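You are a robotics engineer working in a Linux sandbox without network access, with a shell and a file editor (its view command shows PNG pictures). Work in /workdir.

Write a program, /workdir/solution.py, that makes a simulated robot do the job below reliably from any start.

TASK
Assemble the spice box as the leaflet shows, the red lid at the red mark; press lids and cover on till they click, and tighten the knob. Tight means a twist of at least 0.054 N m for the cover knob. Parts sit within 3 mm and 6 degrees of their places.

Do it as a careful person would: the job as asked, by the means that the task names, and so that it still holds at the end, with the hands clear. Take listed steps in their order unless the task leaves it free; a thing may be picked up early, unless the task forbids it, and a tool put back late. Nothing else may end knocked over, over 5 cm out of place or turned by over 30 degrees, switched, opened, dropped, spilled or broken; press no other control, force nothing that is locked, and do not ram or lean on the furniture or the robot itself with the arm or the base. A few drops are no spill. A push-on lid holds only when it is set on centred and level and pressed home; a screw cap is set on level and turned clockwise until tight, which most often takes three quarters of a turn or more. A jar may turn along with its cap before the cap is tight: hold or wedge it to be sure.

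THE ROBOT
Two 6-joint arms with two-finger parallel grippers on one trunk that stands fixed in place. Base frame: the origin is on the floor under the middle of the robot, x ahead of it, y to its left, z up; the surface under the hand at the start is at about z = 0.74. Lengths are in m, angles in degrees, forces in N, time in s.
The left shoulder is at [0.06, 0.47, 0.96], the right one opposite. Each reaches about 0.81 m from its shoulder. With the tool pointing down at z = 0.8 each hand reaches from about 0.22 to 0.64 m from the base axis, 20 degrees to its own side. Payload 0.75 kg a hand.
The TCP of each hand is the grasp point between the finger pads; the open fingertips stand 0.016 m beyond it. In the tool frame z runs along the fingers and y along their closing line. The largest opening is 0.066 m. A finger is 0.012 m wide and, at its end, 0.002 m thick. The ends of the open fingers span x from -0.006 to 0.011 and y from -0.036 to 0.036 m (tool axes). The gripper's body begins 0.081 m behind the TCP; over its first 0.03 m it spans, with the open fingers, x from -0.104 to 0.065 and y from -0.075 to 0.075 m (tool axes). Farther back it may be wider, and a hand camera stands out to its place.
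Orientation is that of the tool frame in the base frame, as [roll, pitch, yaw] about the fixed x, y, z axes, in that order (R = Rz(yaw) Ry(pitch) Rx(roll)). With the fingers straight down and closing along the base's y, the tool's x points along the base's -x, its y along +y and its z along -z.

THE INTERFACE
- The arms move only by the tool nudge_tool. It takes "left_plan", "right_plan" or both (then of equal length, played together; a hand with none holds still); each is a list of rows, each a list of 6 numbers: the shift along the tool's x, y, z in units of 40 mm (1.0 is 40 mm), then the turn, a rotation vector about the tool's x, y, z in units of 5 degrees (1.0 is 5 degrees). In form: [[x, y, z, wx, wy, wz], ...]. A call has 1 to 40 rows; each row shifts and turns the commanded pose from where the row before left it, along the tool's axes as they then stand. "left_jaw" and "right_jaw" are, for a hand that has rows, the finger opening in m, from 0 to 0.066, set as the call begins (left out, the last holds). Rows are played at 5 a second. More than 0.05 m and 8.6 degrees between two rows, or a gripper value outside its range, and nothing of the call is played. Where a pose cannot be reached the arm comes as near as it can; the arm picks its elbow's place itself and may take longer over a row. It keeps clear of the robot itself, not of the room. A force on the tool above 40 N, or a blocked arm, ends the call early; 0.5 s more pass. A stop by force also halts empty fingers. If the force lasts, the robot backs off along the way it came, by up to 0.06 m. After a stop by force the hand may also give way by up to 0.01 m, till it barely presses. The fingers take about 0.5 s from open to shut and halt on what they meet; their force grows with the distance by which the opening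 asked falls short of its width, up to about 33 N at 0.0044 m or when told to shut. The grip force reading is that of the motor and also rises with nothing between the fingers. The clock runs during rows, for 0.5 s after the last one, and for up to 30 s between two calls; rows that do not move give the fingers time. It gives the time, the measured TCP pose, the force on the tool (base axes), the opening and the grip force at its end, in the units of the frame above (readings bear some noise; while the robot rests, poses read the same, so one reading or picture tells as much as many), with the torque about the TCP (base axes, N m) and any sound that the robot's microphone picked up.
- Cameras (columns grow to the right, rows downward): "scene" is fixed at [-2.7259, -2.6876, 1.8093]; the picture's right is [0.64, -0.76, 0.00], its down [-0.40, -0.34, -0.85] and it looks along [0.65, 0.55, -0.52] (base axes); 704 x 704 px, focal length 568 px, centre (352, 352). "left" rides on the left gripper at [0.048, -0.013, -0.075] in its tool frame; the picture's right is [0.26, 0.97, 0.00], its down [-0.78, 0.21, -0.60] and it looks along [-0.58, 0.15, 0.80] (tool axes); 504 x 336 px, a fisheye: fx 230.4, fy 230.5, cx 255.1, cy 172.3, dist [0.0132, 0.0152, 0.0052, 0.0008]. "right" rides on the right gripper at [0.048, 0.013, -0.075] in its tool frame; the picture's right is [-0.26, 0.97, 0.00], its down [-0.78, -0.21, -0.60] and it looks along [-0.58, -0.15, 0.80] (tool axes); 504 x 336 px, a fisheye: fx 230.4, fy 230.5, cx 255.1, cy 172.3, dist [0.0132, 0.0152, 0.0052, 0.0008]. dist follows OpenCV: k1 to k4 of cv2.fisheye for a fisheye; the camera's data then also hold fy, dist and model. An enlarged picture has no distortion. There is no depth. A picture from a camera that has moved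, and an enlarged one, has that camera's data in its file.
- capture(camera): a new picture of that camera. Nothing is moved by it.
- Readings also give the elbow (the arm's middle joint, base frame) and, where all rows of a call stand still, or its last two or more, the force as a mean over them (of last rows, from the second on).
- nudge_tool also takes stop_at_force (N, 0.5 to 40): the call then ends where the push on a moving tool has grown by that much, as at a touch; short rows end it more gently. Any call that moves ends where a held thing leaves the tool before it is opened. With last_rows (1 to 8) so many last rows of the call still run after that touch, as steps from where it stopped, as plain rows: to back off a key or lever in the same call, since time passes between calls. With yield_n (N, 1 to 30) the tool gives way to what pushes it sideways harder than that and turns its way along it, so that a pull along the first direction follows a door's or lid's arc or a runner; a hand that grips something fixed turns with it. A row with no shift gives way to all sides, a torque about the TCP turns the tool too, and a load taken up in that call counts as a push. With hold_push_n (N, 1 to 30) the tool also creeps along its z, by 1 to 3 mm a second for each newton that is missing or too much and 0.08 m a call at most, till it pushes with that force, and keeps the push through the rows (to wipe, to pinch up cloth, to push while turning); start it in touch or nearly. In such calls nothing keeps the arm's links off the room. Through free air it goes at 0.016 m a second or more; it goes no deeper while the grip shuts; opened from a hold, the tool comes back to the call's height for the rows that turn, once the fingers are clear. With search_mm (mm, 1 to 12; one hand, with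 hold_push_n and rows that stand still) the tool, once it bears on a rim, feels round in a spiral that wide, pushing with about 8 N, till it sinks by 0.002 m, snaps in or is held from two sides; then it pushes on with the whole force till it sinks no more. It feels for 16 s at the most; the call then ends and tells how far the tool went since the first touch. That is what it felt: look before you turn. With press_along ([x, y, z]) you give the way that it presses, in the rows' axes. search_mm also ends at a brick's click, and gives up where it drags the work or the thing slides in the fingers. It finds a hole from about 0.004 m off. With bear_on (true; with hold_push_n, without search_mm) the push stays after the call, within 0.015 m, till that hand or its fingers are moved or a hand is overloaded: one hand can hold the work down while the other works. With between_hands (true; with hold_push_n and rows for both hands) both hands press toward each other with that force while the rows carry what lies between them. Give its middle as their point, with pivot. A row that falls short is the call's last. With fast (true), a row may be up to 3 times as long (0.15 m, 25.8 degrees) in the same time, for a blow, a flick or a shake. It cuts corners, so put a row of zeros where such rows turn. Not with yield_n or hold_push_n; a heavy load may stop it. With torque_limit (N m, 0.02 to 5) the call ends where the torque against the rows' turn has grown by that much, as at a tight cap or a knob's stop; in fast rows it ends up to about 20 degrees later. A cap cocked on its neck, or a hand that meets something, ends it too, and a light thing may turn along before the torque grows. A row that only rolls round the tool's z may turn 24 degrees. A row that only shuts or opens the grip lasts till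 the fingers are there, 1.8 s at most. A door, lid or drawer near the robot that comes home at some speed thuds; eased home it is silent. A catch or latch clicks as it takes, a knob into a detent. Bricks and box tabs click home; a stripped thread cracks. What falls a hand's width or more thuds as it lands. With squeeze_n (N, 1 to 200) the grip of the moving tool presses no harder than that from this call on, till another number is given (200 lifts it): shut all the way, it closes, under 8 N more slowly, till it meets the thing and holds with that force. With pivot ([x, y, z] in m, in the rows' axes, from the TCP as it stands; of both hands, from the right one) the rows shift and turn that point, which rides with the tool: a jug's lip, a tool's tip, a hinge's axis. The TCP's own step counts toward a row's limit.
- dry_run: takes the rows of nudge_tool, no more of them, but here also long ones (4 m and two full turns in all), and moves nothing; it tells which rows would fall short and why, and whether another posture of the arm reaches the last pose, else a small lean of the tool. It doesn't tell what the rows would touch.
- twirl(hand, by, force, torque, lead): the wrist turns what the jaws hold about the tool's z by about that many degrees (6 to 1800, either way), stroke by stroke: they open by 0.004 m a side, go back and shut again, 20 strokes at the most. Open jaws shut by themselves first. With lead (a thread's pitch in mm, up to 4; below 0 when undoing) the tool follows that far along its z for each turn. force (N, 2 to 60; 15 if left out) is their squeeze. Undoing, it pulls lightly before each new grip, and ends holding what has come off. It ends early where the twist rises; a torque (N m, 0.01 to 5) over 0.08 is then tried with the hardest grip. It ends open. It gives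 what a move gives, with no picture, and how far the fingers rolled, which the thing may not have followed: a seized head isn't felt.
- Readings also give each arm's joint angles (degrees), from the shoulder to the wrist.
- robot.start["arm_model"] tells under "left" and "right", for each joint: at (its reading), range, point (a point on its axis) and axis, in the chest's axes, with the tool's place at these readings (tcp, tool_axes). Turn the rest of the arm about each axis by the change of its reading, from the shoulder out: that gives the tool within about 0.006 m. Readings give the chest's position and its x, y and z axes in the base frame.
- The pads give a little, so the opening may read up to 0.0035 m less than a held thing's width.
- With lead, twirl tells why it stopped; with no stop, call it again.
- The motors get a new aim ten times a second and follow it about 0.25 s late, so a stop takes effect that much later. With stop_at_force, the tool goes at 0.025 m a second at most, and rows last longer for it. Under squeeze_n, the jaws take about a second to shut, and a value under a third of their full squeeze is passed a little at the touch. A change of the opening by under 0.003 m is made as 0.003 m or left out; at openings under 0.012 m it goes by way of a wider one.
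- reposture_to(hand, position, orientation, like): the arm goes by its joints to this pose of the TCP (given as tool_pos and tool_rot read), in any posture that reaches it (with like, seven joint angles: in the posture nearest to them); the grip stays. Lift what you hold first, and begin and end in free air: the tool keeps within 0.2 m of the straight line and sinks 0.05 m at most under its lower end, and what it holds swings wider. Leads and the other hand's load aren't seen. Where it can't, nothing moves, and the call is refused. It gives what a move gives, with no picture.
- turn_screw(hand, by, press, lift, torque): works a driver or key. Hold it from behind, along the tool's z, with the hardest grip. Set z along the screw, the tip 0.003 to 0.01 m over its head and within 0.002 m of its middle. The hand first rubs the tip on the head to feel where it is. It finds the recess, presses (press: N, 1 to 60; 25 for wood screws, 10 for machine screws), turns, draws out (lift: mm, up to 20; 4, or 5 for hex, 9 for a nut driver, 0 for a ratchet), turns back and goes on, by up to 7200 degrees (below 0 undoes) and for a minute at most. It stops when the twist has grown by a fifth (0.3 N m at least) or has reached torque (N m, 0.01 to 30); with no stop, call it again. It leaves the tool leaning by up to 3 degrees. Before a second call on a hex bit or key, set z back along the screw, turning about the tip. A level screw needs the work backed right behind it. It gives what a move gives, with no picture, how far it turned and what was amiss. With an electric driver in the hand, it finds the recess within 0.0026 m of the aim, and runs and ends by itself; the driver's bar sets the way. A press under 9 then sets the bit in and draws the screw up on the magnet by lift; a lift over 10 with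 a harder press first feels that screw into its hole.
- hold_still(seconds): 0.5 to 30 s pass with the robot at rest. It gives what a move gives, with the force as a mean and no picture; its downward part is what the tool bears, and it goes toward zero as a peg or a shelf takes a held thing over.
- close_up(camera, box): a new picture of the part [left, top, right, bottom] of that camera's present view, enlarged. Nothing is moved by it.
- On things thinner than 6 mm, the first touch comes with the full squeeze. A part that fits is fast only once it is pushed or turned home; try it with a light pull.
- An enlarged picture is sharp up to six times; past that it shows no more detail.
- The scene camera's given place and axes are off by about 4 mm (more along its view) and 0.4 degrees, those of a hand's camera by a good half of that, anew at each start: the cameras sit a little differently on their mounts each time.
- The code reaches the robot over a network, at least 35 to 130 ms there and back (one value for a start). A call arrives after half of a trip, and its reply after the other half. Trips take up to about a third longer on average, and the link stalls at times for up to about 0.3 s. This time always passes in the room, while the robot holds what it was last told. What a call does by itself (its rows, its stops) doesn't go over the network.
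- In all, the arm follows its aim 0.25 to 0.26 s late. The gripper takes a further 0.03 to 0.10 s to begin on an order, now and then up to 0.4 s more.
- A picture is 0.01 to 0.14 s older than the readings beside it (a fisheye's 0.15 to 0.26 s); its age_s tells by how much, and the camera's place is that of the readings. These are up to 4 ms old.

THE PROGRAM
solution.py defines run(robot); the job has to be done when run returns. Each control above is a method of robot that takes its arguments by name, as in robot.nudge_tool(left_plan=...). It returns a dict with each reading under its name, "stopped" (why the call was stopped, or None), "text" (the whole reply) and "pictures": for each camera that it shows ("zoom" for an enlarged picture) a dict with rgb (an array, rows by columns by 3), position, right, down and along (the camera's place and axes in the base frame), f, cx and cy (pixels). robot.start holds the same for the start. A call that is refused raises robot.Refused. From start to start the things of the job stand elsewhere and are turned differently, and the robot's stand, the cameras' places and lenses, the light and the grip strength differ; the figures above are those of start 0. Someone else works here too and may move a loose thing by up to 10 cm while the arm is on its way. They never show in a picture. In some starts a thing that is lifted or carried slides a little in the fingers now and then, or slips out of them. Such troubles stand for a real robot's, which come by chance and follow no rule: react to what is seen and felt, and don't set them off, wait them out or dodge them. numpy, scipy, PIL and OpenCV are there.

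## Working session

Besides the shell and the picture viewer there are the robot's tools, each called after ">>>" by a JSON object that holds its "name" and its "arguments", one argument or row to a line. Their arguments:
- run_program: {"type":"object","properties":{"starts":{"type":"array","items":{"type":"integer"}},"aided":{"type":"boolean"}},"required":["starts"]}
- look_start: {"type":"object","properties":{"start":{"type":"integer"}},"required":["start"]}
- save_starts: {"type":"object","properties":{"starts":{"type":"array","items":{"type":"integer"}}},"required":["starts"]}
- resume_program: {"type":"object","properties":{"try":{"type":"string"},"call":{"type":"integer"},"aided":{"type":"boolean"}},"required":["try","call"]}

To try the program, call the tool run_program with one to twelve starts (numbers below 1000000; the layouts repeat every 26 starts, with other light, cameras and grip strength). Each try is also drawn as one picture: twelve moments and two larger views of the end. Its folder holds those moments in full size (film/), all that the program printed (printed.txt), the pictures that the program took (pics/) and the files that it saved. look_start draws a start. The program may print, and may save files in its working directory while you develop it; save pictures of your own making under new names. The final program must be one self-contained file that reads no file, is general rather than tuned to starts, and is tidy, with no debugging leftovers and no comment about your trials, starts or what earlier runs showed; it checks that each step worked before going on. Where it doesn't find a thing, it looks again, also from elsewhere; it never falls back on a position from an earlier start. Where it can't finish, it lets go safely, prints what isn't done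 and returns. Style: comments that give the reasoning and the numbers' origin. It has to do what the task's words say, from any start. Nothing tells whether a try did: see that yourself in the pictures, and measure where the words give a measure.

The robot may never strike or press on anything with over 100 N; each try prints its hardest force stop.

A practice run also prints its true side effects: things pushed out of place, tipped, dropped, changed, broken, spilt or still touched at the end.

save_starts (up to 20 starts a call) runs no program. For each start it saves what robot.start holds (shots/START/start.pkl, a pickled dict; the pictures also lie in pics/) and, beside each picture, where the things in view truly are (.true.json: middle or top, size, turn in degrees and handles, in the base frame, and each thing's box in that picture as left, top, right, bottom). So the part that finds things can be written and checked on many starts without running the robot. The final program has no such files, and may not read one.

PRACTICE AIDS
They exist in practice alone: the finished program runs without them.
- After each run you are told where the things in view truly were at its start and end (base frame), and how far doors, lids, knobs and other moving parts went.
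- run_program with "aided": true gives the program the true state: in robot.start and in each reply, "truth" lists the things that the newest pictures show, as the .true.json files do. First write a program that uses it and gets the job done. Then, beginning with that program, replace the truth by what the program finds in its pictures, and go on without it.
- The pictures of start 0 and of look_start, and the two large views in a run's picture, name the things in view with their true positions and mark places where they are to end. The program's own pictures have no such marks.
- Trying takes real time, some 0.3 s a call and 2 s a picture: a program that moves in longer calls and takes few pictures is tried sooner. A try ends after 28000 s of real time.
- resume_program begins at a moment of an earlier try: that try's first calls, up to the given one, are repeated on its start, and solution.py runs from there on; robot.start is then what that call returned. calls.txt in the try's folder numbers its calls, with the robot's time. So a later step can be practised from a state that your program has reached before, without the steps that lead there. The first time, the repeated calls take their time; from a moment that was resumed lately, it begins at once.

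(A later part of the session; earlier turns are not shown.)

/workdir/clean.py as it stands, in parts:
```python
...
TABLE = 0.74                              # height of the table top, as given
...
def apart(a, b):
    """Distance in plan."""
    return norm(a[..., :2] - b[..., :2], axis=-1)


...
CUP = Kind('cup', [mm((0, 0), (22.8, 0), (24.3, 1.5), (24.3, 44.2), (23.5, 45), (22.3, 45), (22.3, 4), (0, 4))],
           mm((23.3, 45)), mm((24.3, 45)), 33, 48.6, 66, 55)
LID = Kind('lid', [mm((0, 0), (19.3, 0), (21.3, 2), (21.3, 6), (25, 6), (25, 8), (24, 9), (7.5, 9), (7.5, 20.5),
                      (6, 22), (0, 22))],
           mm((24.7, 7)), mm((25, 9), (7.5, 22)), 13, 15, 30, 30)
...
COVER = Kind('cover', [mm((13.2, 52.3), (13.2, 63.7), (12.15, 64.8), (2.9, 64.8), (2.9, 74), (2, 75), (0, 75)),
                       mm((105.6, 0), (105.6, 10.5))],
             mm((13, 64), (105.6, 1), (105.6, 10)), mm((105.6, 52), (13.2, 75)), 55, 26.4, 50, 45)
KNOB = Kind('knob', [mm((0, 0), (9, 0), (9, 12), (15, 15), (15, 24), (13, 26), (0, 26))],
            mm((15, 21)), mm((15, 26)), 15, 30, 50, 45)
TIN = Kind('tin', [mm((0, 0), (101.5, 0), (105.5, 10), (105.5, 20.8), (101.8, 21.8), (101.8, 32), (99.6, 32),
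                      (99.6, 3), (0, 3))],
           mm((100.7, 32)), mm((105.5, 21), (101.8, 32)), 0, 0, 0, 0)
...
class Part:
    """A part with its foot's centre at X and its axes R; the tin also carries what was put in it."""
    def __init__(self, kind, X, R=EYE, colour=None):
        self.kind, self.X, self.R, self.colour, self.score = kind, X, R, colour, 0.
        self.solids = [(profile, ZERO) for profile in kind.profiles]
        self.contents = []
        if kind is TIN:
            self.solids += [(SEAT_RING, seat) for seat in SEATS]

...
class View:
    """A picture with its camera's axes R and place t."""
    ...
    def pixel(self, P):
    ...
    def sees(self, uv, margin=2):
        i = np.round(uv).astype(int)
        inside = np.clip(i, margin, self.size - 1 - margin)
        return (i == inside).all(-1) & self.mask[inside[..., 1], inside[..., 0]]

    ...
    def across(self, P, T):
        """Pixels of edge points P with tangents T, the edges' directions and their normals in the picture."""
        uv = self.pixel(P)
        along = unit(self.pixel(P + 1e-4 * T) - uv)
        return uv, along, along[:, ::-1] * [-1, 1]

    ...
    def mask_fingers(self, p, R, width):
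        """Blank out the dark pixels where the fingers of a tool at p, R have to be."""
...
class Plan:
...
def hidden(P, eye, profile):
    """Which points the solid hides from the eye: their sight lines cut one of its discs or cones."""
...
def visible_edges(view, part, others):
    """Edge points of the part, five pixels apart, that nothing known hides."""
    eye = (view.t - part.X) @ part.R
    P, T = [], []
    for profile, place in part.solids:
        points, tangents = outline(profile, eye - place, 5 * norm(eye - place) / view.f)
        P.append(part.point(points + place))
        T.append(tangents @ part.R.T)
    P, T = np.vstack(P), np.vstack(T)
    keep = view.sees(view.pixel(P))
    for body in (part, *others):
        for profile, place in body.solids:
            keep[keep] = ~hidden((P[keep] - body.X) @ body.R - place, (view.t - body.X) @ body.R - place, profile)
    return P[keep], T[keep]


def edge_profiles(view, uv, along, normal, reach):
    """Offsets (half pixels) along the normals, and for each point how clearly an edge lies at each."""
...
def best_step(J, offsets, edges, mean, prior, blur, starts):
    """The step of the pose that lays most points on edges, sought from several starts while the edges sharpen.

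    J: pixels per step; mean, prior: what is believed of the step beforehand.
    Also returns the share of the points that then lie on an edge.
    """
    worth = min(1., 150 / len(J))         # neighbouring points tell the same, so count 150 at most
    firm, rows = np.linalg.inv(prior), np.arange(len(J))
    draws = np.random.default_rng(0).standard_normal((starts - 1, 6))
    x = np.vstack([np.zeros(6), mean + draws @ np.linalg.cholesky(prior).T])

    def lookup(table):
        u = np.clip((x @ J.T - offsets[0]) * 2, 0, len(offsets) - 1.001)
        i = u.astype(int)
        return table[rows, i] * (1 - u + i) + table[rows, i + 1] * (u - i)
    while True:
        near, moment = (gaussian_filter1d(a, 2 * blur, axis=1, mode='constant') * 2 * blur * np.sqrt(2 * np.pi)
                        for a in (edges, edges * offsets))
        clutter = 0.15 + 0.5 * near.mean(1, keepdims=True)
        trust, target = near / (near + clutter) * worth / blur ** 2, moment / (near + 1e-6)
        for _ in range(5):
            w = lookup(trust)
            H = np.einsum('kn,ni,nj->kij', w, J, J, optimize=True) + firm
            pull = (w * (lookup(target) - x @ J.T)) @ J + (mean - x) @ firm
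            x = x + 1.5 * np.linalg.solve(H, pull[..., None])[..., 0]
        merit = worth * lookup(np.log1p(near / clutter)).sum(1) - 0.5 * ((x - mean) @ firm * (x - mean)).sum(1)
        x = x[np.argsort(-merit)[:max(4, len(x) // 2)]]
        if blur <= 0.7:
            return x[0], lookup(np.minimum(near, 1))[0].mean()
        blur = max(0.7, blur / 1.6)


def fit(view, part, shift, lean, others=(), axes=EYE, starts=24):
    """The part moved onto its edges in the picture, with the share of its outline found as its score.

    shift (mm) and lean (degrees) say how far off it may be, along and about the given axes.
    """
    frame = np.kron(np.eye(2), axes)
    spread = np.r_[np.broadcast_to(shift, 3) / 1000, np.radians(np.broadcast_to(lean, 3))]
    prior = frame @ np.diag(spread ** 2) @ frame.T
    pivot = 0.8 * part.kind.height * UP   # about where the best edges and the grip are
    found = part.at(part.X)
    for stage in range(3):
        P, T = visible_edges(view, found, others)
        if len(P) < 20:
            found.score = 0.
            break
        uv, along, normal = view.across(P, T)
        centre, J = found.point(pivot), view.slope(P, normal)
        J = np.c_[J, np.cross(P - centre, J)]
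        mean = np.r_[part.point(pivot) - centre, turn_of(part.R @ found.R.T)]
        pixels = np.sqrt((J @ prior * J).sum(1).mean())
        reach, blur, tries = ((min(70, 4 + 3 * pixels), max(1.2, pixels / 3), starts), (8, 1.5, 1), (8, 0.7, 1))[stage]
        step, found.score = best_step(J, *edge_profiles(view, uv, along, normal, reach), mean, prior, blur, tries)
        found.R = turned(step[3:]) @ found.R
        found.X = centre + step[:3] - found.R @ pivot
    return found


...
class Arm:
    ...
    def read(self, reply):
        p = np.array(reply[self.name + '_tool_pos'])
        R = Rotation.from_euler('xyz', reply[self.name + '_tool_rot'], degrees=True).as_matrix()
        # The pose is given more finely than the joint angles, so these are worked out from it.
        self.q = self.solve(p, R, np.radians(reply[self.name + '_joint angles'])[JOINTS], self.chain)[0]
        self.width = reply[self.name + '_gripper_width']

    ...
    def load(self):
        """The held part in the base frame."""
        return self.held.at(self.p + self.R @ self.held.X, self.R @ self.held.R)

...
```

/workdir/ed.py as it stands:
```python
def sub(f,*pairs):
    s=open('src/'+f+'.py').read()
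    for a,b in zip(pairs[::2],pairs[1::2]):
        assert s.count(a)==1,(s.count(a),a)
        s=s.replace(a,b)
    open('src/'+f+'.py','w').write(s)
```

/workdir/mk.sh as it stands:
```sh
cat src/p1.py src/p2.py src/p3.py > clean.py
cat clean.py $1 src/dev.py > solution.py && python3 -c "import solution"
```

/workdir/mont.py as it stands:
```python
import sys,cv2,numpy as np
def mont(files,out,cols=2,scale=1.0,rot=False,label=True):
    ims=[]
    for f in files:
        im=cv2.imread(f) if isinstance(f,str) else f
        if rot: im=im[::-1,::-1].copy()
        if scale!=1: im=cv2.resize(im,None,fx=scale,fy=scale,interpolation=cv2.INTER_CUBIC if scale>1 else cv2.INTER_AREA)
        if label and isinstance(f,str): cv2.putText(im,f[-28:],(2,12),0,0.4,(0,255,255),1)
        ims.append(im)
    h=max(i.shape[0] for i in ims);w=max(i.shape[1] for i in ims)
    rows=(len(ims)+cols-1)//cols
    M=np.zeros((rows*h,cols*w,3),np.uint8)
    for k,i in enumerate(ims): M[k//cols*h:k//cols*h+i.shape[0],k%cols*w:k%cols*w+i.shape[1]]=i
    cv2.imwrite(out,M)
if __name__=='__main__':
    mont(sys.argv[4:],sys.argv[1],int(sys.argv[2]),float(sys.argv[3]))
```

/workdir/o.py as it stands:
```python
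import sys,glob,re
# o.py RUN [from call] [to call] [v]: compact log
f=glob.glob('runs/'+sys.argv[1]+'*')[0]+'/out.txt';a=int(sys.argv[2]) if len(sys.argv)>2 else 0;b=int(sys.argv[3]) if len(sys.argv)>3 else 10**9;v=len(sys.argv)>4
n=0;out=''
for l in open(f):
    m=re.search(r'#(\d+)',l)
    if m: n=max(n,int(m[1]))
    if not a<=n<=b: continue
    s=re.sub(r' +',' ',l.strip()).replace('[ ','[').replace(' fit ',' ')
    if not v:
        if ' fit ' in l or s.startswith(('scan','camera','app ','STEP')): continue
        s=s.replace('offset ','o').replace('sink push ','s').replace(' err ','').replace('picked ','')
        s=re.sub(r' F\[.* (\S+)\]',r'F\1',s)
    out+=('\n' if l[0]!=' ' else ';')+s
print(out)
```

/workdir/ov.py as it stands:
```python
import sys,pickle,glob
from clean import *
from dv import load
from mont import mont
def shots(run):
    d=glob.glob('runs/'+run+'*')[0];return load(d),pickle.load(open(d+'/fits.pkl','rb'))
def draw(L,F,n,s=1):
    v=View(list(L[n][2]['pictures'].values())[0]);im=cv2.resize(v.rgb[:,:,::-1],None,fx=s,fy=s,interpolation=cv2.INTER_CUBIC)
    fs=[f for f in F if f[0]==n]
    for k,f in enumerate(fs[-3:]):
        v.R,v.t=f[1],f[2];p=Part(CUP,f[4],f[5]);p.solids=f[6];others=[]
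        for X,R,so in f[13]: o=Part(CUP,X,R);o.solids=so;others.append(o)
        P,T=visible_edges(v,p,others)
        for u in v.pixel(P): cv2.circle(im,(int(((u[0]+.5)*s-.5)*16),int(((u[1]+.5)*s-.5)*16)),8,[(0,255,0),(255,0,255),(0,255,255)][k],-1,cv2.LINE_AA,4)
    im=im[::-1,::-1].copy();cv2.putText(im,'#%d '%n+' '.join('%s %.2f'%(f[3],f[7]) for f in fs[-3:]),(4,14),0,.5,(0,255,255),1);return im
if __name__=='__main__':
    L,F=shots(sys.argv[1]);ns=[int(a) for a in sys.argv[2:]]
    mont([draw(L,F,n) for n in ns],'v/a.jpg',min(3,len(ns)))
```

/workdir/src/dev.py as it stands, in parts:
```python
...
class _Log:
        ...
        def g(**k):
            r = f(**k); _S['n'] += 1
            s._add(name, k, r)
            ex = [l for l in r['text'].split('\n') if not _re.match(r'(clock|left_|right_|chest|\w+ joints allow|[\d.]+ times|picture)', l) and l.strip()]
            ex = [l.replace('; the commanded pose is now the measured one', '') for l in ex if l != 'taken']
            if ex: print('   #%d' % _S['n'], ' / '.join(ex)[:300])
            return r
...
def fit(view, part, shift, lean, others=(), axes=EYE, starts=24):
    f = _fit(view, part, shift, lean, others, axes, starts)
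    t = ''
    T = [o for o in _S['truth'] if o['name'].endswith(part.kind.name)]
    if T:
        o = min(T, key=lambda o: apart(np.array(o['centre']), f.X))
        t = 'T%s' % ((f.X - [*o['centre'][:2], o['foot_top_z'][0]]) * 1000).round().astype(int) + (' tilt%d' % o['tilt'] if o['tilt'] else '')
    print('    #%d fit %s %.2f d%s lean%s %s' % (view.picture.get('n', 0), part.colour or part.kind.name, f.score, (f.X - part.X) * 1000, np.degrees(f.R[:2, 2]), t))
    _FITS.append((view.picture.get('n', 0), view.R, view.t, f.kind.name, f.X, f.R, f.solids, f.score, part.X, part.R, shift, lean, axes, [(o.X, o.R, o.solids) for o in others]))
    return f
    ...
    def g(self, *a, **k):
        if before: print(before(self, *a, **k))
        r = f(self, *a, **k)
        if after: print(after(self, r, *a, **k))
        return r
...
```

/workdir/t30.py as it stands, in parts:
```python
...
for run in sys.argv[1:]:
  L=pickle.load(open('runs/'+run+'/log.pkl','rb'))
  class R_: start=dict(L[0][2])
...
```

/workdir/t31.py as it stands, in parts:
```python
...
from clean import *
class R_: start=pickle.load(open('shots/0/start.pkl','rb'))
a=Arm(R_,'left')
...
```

View /workdir/v/a.jpg

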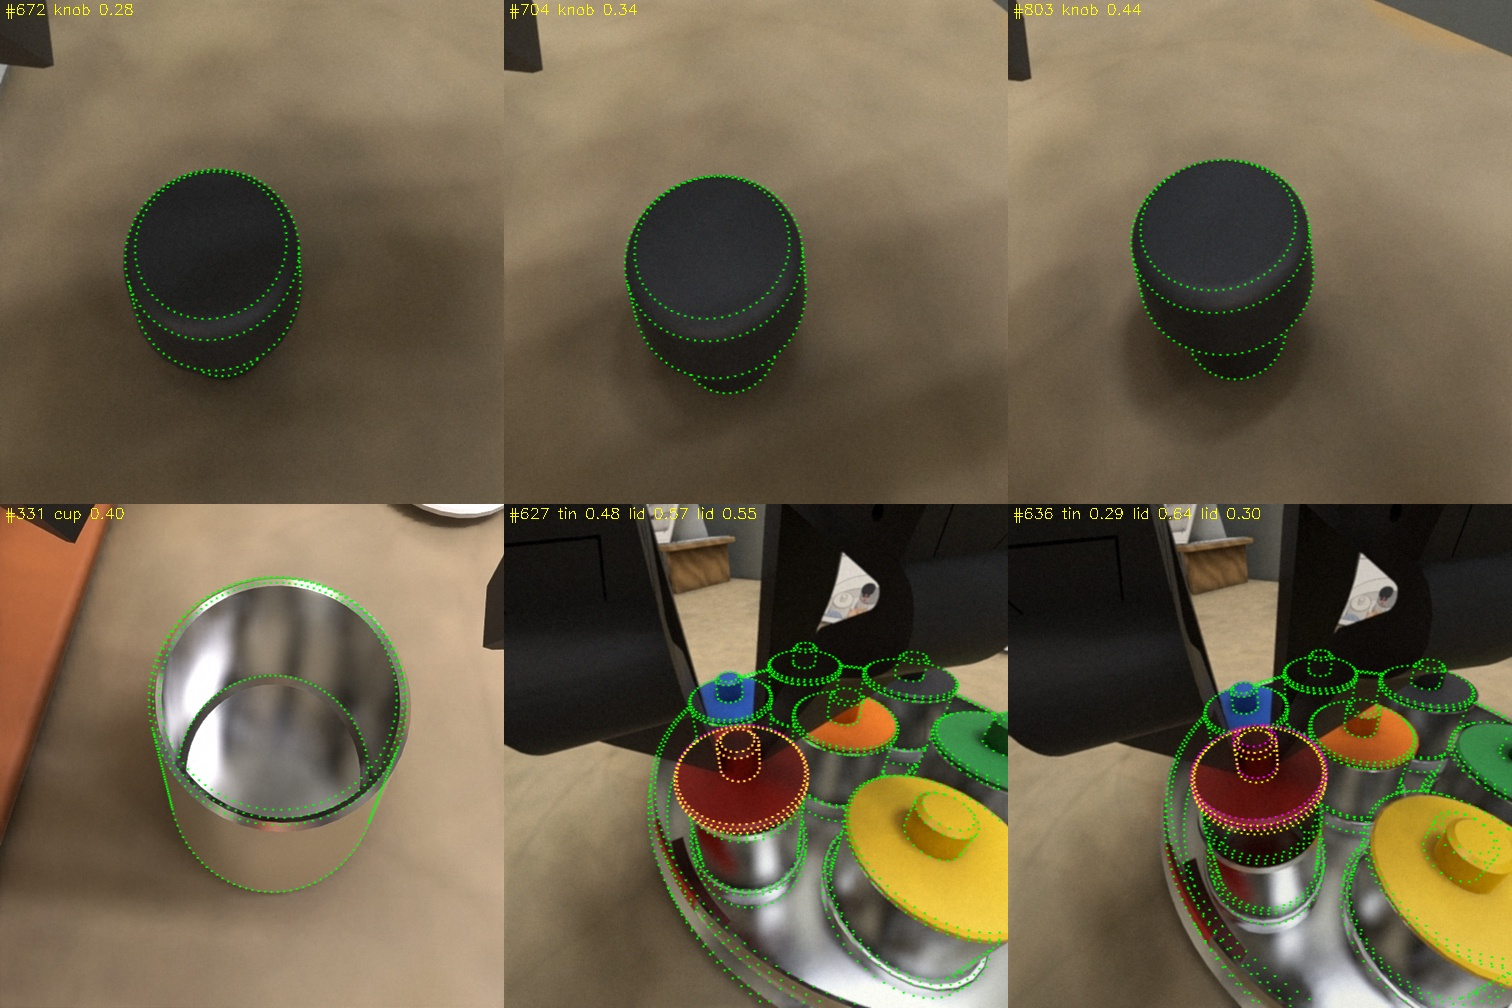

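```bash
cd /workdir && cat > t32.py <<'E'
import sys,glob,pickle,re
from clean import *
from dv import load
K={k.name:k for k in (CUP,LID,COVER,KNOB,TIN)}
D=[]
for d in sorted(sum([glob.glob('runs/%s*'%r) for r in sys.argv[1:]],[])):
    L=load(d);F=pickle.load(open(d+'/fits.pkl','rb'))
    kn=re.findall(r'PLAN #\d+ knob \[ *(\d+) +(-?\d+)',open(d+'/out.txt').read());kn=np.array(kn[-1],float)/1000 if kn else None
    for f in F:
        n,Rv,tv,kind,X,R,solids,score,X0,R0,shift,lean,axes,others=f
        if kind=='tin' or not n: continue
        ctx={(4,4,1.5):'scan',5:'sight',2:'sight',4:'sight'}.get(shift if not isinstance(shift,np.ndarray) else None)
        if not ctx or X0[2]>.755: continue
        T=[o for o in L[n][2].get('truth',[]) if o['name'].endswith(kind)]
        dist=min([apart(np.array(o['centre']),X) for o in T if o['foot_top_z'][0]<.742]+([apart(kn,X)] if kind=='knob' and kn is not None else [1]))
        D.append((d[5:],n,ctx,kind,dist,list(L[n][2]['pictures'].values())[0],f))
for x in D: x[5].pop('rgb')
pickle.dump(D,open('fitset.pkl','wb'));print(len(D))
E
python3 t32.py 025 029 031 034; cat > t33.py <<'E'
import pickle
from clean import *
D=pickle.load(open('fitset.pkl','rb'));out=[]
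for run,n,ctx,kind,dist,pic,f in D:
    _,Rv,tv,kind,X,R,solids,score,X0,R0,shift,lean,axes,others=f
    pic['rgb']=cv2.imdecode(pic['png'],1)[:,:,::-1].copy();v=View(pic);v.R,v.t=Rv,tv
    p=Part(CUP,X,R);p.solids=solids;os=[]
    for a,b,c in others: o=Part(CUP,a,b);o.solids=c;os.append(o)
    P,T=visible_edges(v,p,os)
    if len(P)<20: continue
    uv,al,no=v.across(P,T);off,e=edge_profiles(v,uv,al,no,16)
    near=np.minimum(gaussian_filter1d(e,1.4,axis=1,mode='constant')*1.4*np.sqrt(2*np.pi),1).mean(0)
    bg=near[abs(off)>3].mean()
    out.append((ctx,kind,dist<.007,score,bg,run,n,dist,X[2]-TABLE))
for ctx in ('scan','sight'):
  for kind in ('cup','lid','cover','knob'):
    for t in (True,False):
        s=[o for o in out if o[:3]==(ctx,kind,t)]
        if not s: continue
        a=np.array([o[3:5] for o in s]);g=lambda x:np.sort(x)[:4].round(2) if t else np.sort(x)[::-1][:4].round(2)
        print(ctx,kind,t,len(s),'score',g(a[:,0]),'bg %.2f'%np.median(a[:,1]),'diff',g(a[:,0]-a[:,1]),'ratio',g(a[:,0]/(a[:,1]+.03)),[(o[5][2:],o[6],round(o[7]*1000),round(o[8]*1000)) for o in sorted(s,key=lambda o:(o[3]-o[4])*(1 if t else -1))[:2]])
E
python3 t33.py
```

```text
1083
scan cup True 84 score [0.43 0.45 0.46 0.46] bg 0.11 diff [0.33 0.33 0.34 0.34] ratio [2.79 2.9  2.9  2.91] [('4_start6', 148, 3, 2), ('9_start5', 90, 5, 2)]
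scan cup False 231 score [0.64 0.63 0.61 0.6 ] bg 0.11 diff [0.52 0.51 0.49 0.48] ratio [4.43 4.3  4.17 4.15] [('4_start7', 401, 7, 1), ('4_start7', 99, 7, 1)]
scan lid True 103 score [0.5  0.5  0.53 0.54] bg 0.09 diff [0.42 0.44 0.44 0.44] ratio [3.61 3.76 3.88 3.9 ] [('4_start7', 132, 6, 2), ('1_start1', 64, 4, -1)]
scan lid False 2 score [0.52 0.34] bg 0.13 diff [0.36 0.24] ratio [2.79 2.49] [('4_start2', 55, 46, 0), ('4_start4', 38, 108, 2)]
scan cover True 17 score [0.61 0.62 0.62 0.62] bg 0.14 diff [0.45 0.46 0.46 0.47] ratio [3.19 3.2  3.31 3.4 ] [('1_start1', 65, 3, -1), ('1_start1', 449, 3, -1)]
scan cover False 8 score [0.47 0.44 0.3  0.29] bg 0.17 diff [0.19 0.16 0.15 0.14] ratio [1.73 1.58 1.56 1.38] [('9_start5', 329, 437, 1), ('9_start0', 47, 505, 1)]
scan knob True 21 score [0.48 0.48 0.48 0.48] bg 0.10 diff [0.38 0.38 0.38 0.39] ratio [3.69 3.7  3.71 3.71] [('4_start7', 735, 1, -1), ('4_start7', 169, 1, -1)]
scan knob False 13 score [0.23 0.23 0.23 0.23] bg 0.10 diff [0.13 0.13 0.13 0.13] ratio [1.88 1.88 1.82 1.78] [('1_start3', 48, 453, 1), ('4_start6', 37, 263, 0)]
sight cup True 187 score [0.4  0.4  0.41 0.41] bg 0.12 diff [0.27 0.29 0.3  0.3 ] ratio [2.59 2.7  2.73 2.74] [('4_start7', 331, 1, 1), ('1_start3', 205, 5, 1)]
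sight cup False 123 score [0.57 0.47 0.46 0.46] bg 0.10 diff [0.45 0.36 0.36 0.35] ratio [3.69 3.62 3.48 3.41] [('5_start0', 102, 48, 1), ('4_start6', 205, 9, 0)]
sight lid True 200 score [0.4  0.44 0.45 0.49] bg 0.09 diff [0.31 0.35 0.39 0.39] ratio [3.36 3.69 3.75 3.94] [('1_start1', 279, 1, 0), ('4_start7', 527, 2, -1)]
sight lid False 6 score [0.72 0.67 0.65 0.63] bg 0.06 diff [0.63 0.6  0.57 0.56] ratio [7.27 6.69 5.95 5.86] [('4_start6', 388, 9, -2), ('1_start3', 325, 8, -5)]
sight cover True 41 score [0.53 0.54 0.54 0.55] bg 0.13 diff [0.41 0.41 0.42 0.42] ratio [2.85 2.86 2.89 2.96] [('5_start3', 445, 5, 1), ('5_start3', 498, 5, 1)]
sight cover False 11 score [0.28 0.28 0.25 0.21] bg 0.12 diff [0.14 0.13 0.11 0.08] ratio [1.65 1.59 1.48 1.46] [('5_start3', 536, 780, -1), ('5_start3', 430, 778, 1)]
sight knob True 21 score [0.23 0.28 0.34 0.41] bg 0.06 diff [0.15 0.19 0.26 0.31] ratio [1.98 2.4  3.1  3.21] [('4_start7', 770, 5, -3), ('4_start7', 672, 6, -3)]
sight knob False 15 score [0.57 0.57 0.57 0.57] bg 0.08 diff [0.5  0.5  0.49 0.49] ratio [5.42 5.25 5.24 5.24] [('5_start0', 66, 1000, -1), ('5_start0', 356, 1000, -1)]
```

```bash
cd /workdir && sed -i 's/    out.append((ctx,kind,dist<.007,/    if not(.013<dist<.02 or (kind=="knob" and run[:3]=="025")): out.append((ctx,kind,dist<.013,/; s/\[:2\]\])$/[:(1 if t else 4)]])/' t33.py && python3 t33.py | cut -c1-330
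```

```text
scan cup True 88 score [0.43 0.45 0.46 0.46] bg 0.11 diff [0.33 0.33 0.34 0.34] ratio [2.79 2.9  2.9  2.91] [('4_start6', 148, 3, 2)]
scan cup False 227 score [0.39 0.37 0.37 0.37] bg 0.10 diff [0.31 0.3  0.29 0.29] ratio [4.3  3.79 3.78 3.67] [('4_start7', 192, 284, -2), ('4_start7', 95, 239, -2), ('1_start3', 143, 215, 0), ('4_start7', 398, 301, -1)]
scan lid True 103 score [0.5  0.5  0.53 0.54] bg 0.09 diff [0.42 0.44 0.44 0.44] ratio [3.61 3.76 3.88 3.9 ] [('4_start7', 132, 6, 2)]
scan lid False 2 score [0.52 0.34] bg 0.13 diff [0.36 0.24] ratio [2.79 2.49] [('4_start2', 55, 46, 0), ('4_start4', 38, 108, 2)]
scan cover True 17 score [0.61 0.62 0.62 0.62] bg 0.14 diff [0.45 0.46 0.46 0.47] ratio [3.19 3.2  3.31 3.4 ] [('1_start1', 65, 3, -1)]
scan cover False 8 score [0.47 0.44 0.3  0.29] bg 0.17 diff [0.19 0.16 0.15 0.14] ratio [1.73 1.58 1.56 1.38] [('9_start5', 329, 437, 1), ('9_start0', 47, 505, 1), ('4_start6', 55, 766, 3), ('4_start4', 65, 539, 2)]
scan knob True 21 score [0.48 0.48 0.48 0.48] bg 0.10 diff [0.38 0.38 0.38 0.39] ratio [3.69 3.7  3.71 3.71] [('4_start7', 735, 1, -1)]
scan knob False 13 score [0.23 0.23 0.23 0.23] bg 0.10 diff [0.13 0.13 0.13 0.13] ratio [1.88 1.88 1.82 1.78] [('1_start3', 48, 453, 1), ('4_start6', 37, 263, 0), ('4_start7', 141, 396, 3), ('4_start7', 350, 397, 4)]
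sight cup True 193 score [0.38 0.4  0.4  0.41] bg 0.12 diff [0.27 0.28 0.29 0.3 ] ratio [2.59 2.7  2.73 2.74] [('4_start7', 331, 1, 1)]
sight cup False 117 score [0.57 0.41 0.4  0.39] bg 0.10 diff [0.45 0.25 0.25 0.24] ratio [3.69 3.62 3.3  3.27] [('5_start0', 102, 48, 1), ('5_start0', 53, 78, -12), ('5_start0', 96, 435, -3), ('5_start0', 379, 268, -3)]
sight lid True 204 score [0.4  0.44 0.45 0.49] bg 0.09 diff [0.31 0.35 0.39 0.39] ratio [3.36 3.69 3.75 3.94] [('1_start1', 279, 1, 0)]
sight lid False 2 score [0.07 0.02] bg 0.04 diff [ 0.01 -0.  ] ratio [0.8  0.36] [('9_start5', 317, 60, 8), ('4_start2', 75, 44, -9)]
sight cover True 41 score [0.53 0.54 0.54 0.55] bg 0.13 diff [0.41 0.41 0.42 0.42] ratio [2.85 2.86 2.89 2.96] [('5_start3', 445, 5, 1)]
sight cover False 11 score [0.28 0.28 0.25 0.21] bg 0.12 diff [0.14 0.13 0.11 0.08] ratio [1.65 1.59 1.48 1.46] [('5_start3', 536, 780, -1), ('5_start3', 430, 778, 1), ('5_start3', 378, 780, 0), ('5_start3', 483, 785, 2)]
sight knob True 22 score [0.22 0.23 0.28 0.34] bg 0.07 diff [0.12 0.15 0.19 0.26] ratio [1.73 1.98 2.4  3.1 ] [('4_start7', 737, 8, -8)]
```

```bash
cd /workdir && cat > ov2.py <<'E'
import sys
from ov import *
ims=[];C={}
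for a in sys.argv[1:]:
    r,n=a.split(':')
    if r not in C: C[r]=shots(r)
    ims.append(cv2.resize(draw(*C[r],int(n)),(400,400),interpolation=cv2.INTER_AREA))
mont(ims,'v/a.jpg',min(4,len(ims)))
E
python3 ov2.py 034_start7:192 034_start7:95 031_start3:143 034_start7:398 034_start2:55 034_start2:75 029_start5:329 034_start6:148; python3 o.py 034_start2 50 125 | cut -c1-300; grep -h "fit colour" runs/034*/out.txt | awk '{print $3,$4,$5,$6}' | tr -d "[](),'" | sort -k2,2 -k1,1n | awk '{k=$2; if($1<0.45){a[k]=a[k]" "$1}} END{for(k in a) print k,a[k]}' | cut -c1-600
```

```text
SURVEYED #72 missing []
PLAN #72 black [508 234] left c1.8 -5/10 RELAY [310.2 34.4 740.0]
making the lids ready: the lid is not to be seen where it was
SURVEY #80
orange  0.02 0.02 0.02 0.03 0.06 0.06 0.07 0.07 0.21
red  0.01 0.04 0.05 0.07 0.08 0.09 0.1 0.11 0.12 0.18
yellow  0.08 0.08 0.09 0.1 0.11 0.12 0.14 0.14 0.15
white  0.02 0.03 0.03 0.05 0.06 0.07 0.07 0.07 0.07 0.09 0.34
black  0.01 0.01 0.01 0.02 0.03 0.03 0.04 0.04 0.04 0.06 0.06 0.08 0.08 0.09 0.09 0.09 0.09 0.13 0.13 0.13 0.13 0.15 0.15 0.16 0.17 0.17 0.17 0.18 0.2 0.21 0.21 0.23 0.24 0.26 0.28 0.29 0.29 0.35 0.38 0.41 0.44
green  0.04 0.05 0.05 0.05 0.05 0.06 0.06 0.06 0.07 0.36 0.36 0.36 0.37 0.37 0.38 0.39 0.41
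blue  0.02 0.03 0.04 0.07 0.13 0.16 0.17 0.17 0.18 0.25
```

View /workdir/v/a.jpg

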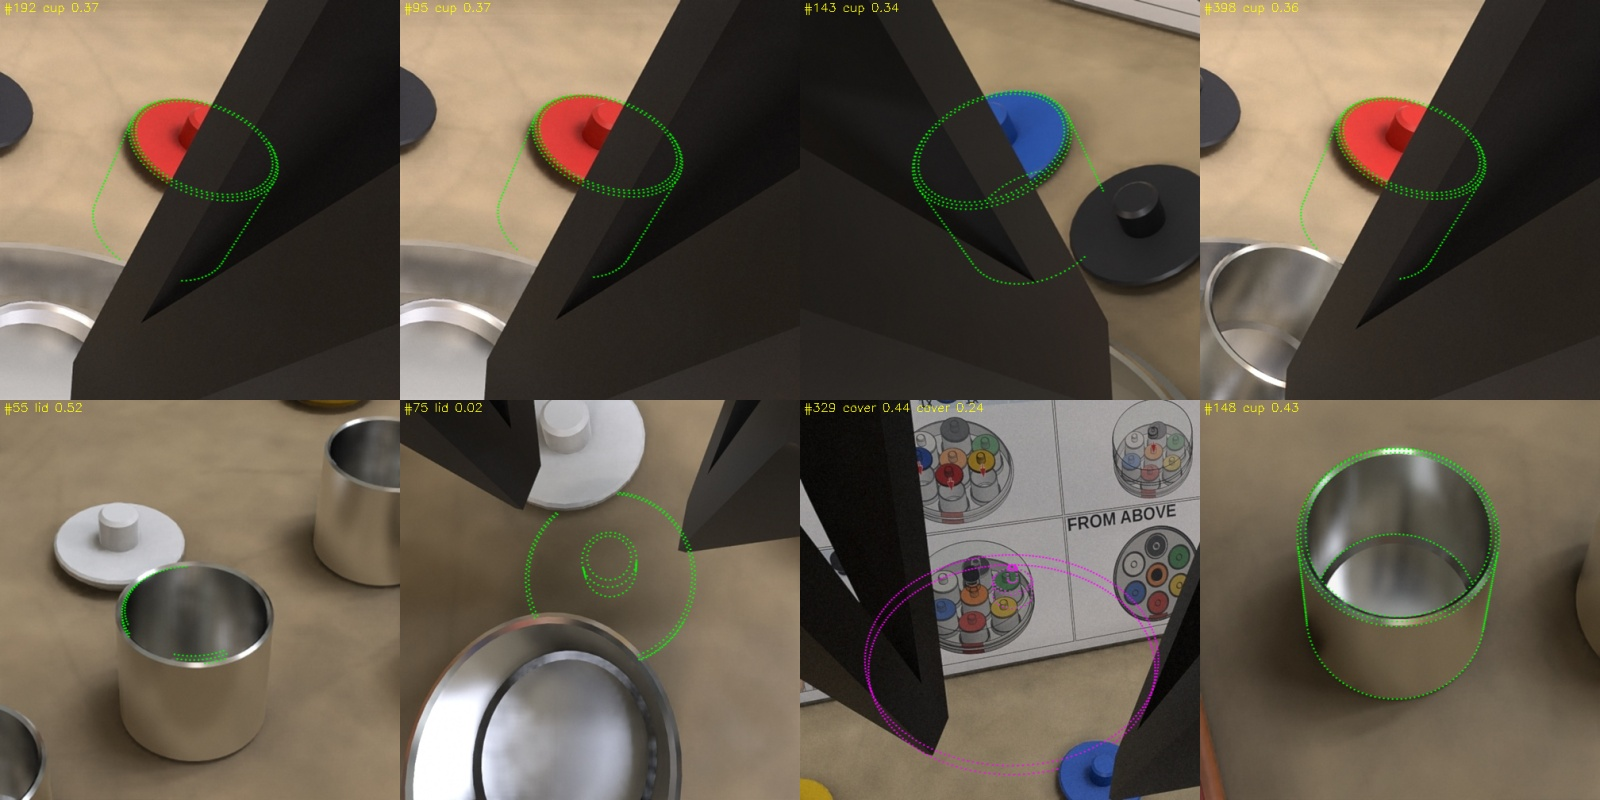

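```bash
cd /workdir && cat > /tmp/e4.py <<'E'
from ed import sub
sub('p1',
"        self.kind, self.X, self.R, self.colour, self.score = kind, X, R, colour, 0.\n",
"        self.kind, self.X, self.R, self.colour = kind, X, R, colour\n        self.score, self.shown = 0., 0.   # from fit(): how much of its outline was found, and how much was in sight\n",
'''    """Edge points of the part, five pixels apart, that nothing known hides."""''',
'''    """Edge points of the part, five pixels apart, that nothing known hides; and their share of its near side."""''',
"""    keep = view.sees(view.pixel(P))
    for body in (part, *others):
        for profile, place in body.solids:
            keep[keep] = ~hidden((P[keep] - body.X) @ body.R - place, (view.t - body.X) @ body.R - place, profile)
    return P[keep], T[keep]
""","""    keep, counts = np.ones(len(P), bool), []
    for body in (part, *others):
        for profile, place in body.solids:
            keep[keep] = ~hidden((P[keep] - body.X) @ body.R - place, (view.t - body.X) @ body.R - place, profile)
        counts.append(keep.sum())
    keep &= view.sees(view.pixel(P))
    return P[keep], T[keep], keep.sum() / max(1, counts[0])
""",
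"    Also returns the share of the points that then lie on an edge.","    Also returns the share of the points that then lie on an edge, less what chance gives among such clutter.",
"return x[0], lookup(np.minimum(near, 1))[0].mean()","return x[0], lookup(np.minimum(near, 1))[0].mean() - np.minimum(near, 1).mean()",
"P, T = visible_edges(view, found, others)","P, T, found.shown = visible_edges(view, found, others)")
sub('dev',"% (view.picture.get('n', 0), part.colour or part.kind.name, f.score,","% (view.picture.get('n', 0), part.colour or part.kind.name, f.score, f.shown,","fit %s %.2f d%s","fit %s %.2f v%.1f d%s")
E
PYTHONPATH=. python3 /tmp/e4.py; sed -i 's/P,T=visible_edges(v,p,others)/P,T,_=visible_edges(v,p,others)/' ov.py; sh mk.sh
cat > t34.py <<'E'
# rescoring of logged fits with the current code
import sys,glob,pickle,re
from clean import *
from multiprocessing import Pool
K={k.name:k for k in (CUP,LID,COVER,KNOB,TIN)}
st=pickle.load(open('shots/0/start.pkl','rb'))
def one(d):
    L=pickle.load(open(d+'/log.pkl','rb'));F=pickle.load(open(d+'/fits.pkl','rb'));out=[];txt=open(d+'/out.txt').read()
    kn=re.findall(r'PLAN #\d+ knob \[ *(\d+) +(-?\d+)',txt);kn=np.array(kn[-1],float)/1000 if kn else None
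    for f in F:
        n,Rv,tv,kind,X,R,solids,score,X0,R0,shift,lean,axes,others=f
        if not n: continue
        pic=list(L[n][2]['pictures'].values())[0];cam=L[n][1]['camera']
        key=shift if not isinstance(shift,np.ndarray) else None
        if kind=='tin':
            ctx='tin wide' if 'dist' in pic else 'tin seek' if key==2 else 'tin'
            ctx+=' %d'%((len(solids)-8+6)//7)
            if ctx[:5]=='tin 1' and n%2: continue
        else:
            ctx={(4,4,1.5):'scan',5:'sight',2:'sight',4:'sight',1.5:'check',(.7,.7,3):'knobh'}.get(key)
            if not ctx or (X0[2]>.755 and ctx=='sight'): continue
            ctx+=' '+kind
        T=[o for o in L[n][2].get('truth',[]) if o['name'].endswith(kind)]
        dist=min([apart(np.array(o['centre']),X) for o in T]+([0 if X[2]>.8 else apart(kn,X)] if kind=='knob' and kn is not None else [1]))
        pic=dict(pic,rgb=cv2.imdecode(pic['png'],1)[:,:,::-1].copy());v=View(pic)
        m=max(i for i in range(n) if cam+'_tool_pos' in L[i][2]);r=L[m][2]
        Rt=Rotation.from_euler('xyz',r[cam+'_tool_rot'],degrees=True).as_matrix();G=Rv@v.R.T
        pt=tv+G@(np.array(r[cam+'_tool_pos'])-v.t);v.R,v.t=Rv,tv;v.mask_fingers(pt,G@Rt,r[cam+'_gripper_width'])
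        p=Part(K[kind],X,R);p.solids=solids;os=[]
        for a,b,c in others: o=Part(CUP,a,b);o.solids=c;os.append(o)
        g=fit(v,p,.01,.01,os,starts=1)
        if not .013<dist<.02: out.append((ctx,dist<.013,g.score,g.shown,score,d[6:],n))
    return out
if __name__=='__main__':
    out=sum(Pool(4).map(one,sorted(sum([glob.glob('runs/%s*'%r) for r in sys.argv[1:]],[]))),[])
    for ctx in sorted({o[0] for o in out}):
        for t in (True,False):
            s=[o for o in out if o[:2]==(ctx,t)];val=(lambda o:o[2]*min(1,o[3]/.85)) if 'scan' in ctx else (lambda o:o[2])
            if s: s.sort(key=val,reverse=not t);print(ctx,t,len(s),'med %.2f'%np.median([val(o) for o in s]),' '.join('%.2f(v%.1f %s#%d)'%(val(o),o[3],o[5].replace('_start',':'),o[6]) for o in s[:4]))
E
nproc; time python3 t34.py 029 031 034
```

```text
2
check cover True 8 med 0.45 0.37(v1.0 31:1#471) 0.44(v1.0 34:6#448) 0.44(v1.0 31:3#479) 0.45(v1.0 34:2#462)
check cup True 56 med 0.32 0.22(v0.9 31:3#221) 0.23(v0.9 31:3#239) 0.23(v0.9 34:6#269) 0.23(v0.9 31:3#261)
check knob True 8 med 0.34 0.28(v1.0 31:1#493) 0.30(v1.0 34:6#466) 0.33(v1.0 34:2#482) 0.34(v1.0 29:0#459)
check lid True 56 med 0.46 0.32(v0.9 31:1#295) 0.34(v1.0 31:1#424) 0.35(v0.9 34:6#341) 0.36(v1.0 34:7#548)
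knobh knob True 46 med 0.36 0.04(v1.0 31:3#513) 0.08(v1.0 29:0#604) 0.28(v1.0 31:1#495) 0.29(v1.0 31:1#543)
scan cover True 17 med 0.44 0.39(v1.0 31:1#65) 0.39(v1.0 31:1#449) 0.39(v1.0 31:1#349) 0.41(v0.8 34:6#164)
scan cover False 8 med 0.09 0.15(v1.0 34:6#55) 0.15(v1.0 29:5#329) 0.12(v1.0 34:4#65) 0.09(v1.0 34:2#100)
scan cup True 88 med 0.32 0.20(v0.5 34:6#145) 0.21(v0.5 34:6#52) 0.23(v0.7 29:5#91) 0.23(v0.6 31:3#164)
scan cup False 227 med 0.07 0.16(v0.9 34:7#307) 0.15(v1.0 34:7#318) 0.15(v0.9 34:6#50) 0.15(v1.0 31:3#88)
scan knob True 21 med 0.34 0.29(v0.7 31:1#66) 0.31(v0.7 31:1#350) 0.33(v1.0 34:7#801) 0.33(v1.0 34:7#375)
scan knob False 13 med 0.10 0.11(v1.0 34:6#37) 0.11(v1.0 34:6#132) 0.11(v1.0 31:3#48) 0.11(v1.0 34:7#141)
scan lid True 103 med 0.46 0.34(v1.0 31:1#64) 0.35(v1.0 34:7#132) 0.35(v1.0 31:1#69) 0.36(v0.9 34:6#158)
scan lid False 2 med 0.13 0.16(v1.0 34:4#38) 0.10(v0.3 34:2#55)
sight cover True 20 med 0.46 0.37(v1.0 31:1#454) 0.38(v1.0 31:1#452) 0.38(v1.0 31:1#428) 0.38(v1.0 31:1#456)
sight cup True 122 med 0.31 0.20(v1.0 34:6#119) 0.21(v1.0 34:7#331) 0.23(v1.0 31:3#205) 0.24(v1.0 34:6#169)
sight cup False 2 med 0.01 0.02(v1.0 34:7#123) 0.00(v0.9 31:3#125)
sight knob True 22 med 0.33 0.09(v1.0 34:7#737) 0.11(v1.0 34:7#770) 0.14(v1.0 34:7#672) 0.22(v1.0 34:7#704)
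sight lid True 128 med 0.48 0.24(v1.0 31:1#279) 0.26(v1.0 34:7#527) 0.31(v1.0 34:6#321) 0.32(v0.8 31:1#281)
sight lid False 2 med 0.01 0.02(v1.0 29:5#317) 0.01(v0.7 34:2#75)
tin 0 True 45 med 0.29 0.22(v0.4 31:3#116) 0.22(v0.4 31:3#118) 0.24(v0.5 31:3#114) 0.24(v0.4 34:6#88)
tin 1 True 132 med 0.27 0.20(v0.4 34:6#110) 0.21(v0.5 34:6#114) 0.21(v0.3 34:2#228) 0.22(v0.4 31:3#320)
tin 2 True 253 med 0.25 0.07(v0.5 34:7#636) 0.14(v0.6 31:1#436) 0.16(v0.6 31:1#464) 0.16(v0.7 34:7#658)
tin 3 True 92 med 0.22 0.02(v0.8 31:3#513) 0.15(v0.6 31:1#489) 0.16(v0.7 31:1#485) 0.16(v0.7 31:1#481)
tin seek 0 True 192 med 0.30 0.21(v0.8 31:1#7) 0.22(v0.9 31:1#20) 0.22(v0.9 31:1#20) 0.22(v0.9 31:1#20)
tin seek 1 True 6 med 0.30 0.14(v0.4 34:6#124) 0.28(v0.9 31:3#130) 0.29(v0.7 34:6#127) 0.31(v0.8 34:7#336)
tin seek 2 True 3 med 0.30 0.19(v0.7 31:1#446) 0.30(v0.8 29:5#322) 0.32(v0.7 31:1#334)
tin seek 3 True 12 med 0.25 0.21(v0.9 29:5#545) 0.22(v0.9 29:5#475) 0.22(v0.9 29:5#621) 0.22(v0.9 29:5#699)
tin wide 0 True 97 med 0.30 0.22(v0.8 31:1#6) 0.22(v0.9 31:1#10) 0.22(v0.8 34:7#6) 0.23(v0.9 31:3#32)
tin wide 0 False 40 med 0.13 0.18(v0.9 34:6#28) 0.18(v0.6 34:2#15) 0.18(v0.9 31:1#32) 0.17(v0.8 34:7#28)
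tin wide 1 True 8 med 0.27 0.19(v0.4 34:6#123) 0.19(v0.4 34:6#123) 0.27(v0.8 34:7#127) 0.27(v0.9 31:3#129)
tin wide 1 False 3 med 0.05 0.06(v0.9 34:7#335) 0.05(v1.0 31:3#129) 0.05(v0.9 34:7#127)
tin wide 2 True 4 med 0.30 0.26(v0.7 31:1#445) 0.30(v0.8 29:5#321) 0.30(v0.8 29:5#321) 0.31(v0.6 31:1#333)
tin wide 2 False 2 med 0.13 0.14(v0.7 31:1#445) 0.13(v0.7 31:1#333)
tin wide 3 True 24 med 0.25 0.17(v0.8 34:7#676) 0.17(v0.8 34:7#708) 0.18(v0.8 34:7#741) 0.18(v0.4 34:7#743)
tin wide 3 False 11 med 0.07 0.15(v0.7 34:7#750) 0.14(v0.7 29:0#608) 0.14(v0.8 34:7#717) 0.14(v0.7 34:7#685)
real	1m26.737s
user	2m34.132s
sys	0m1.834s
```

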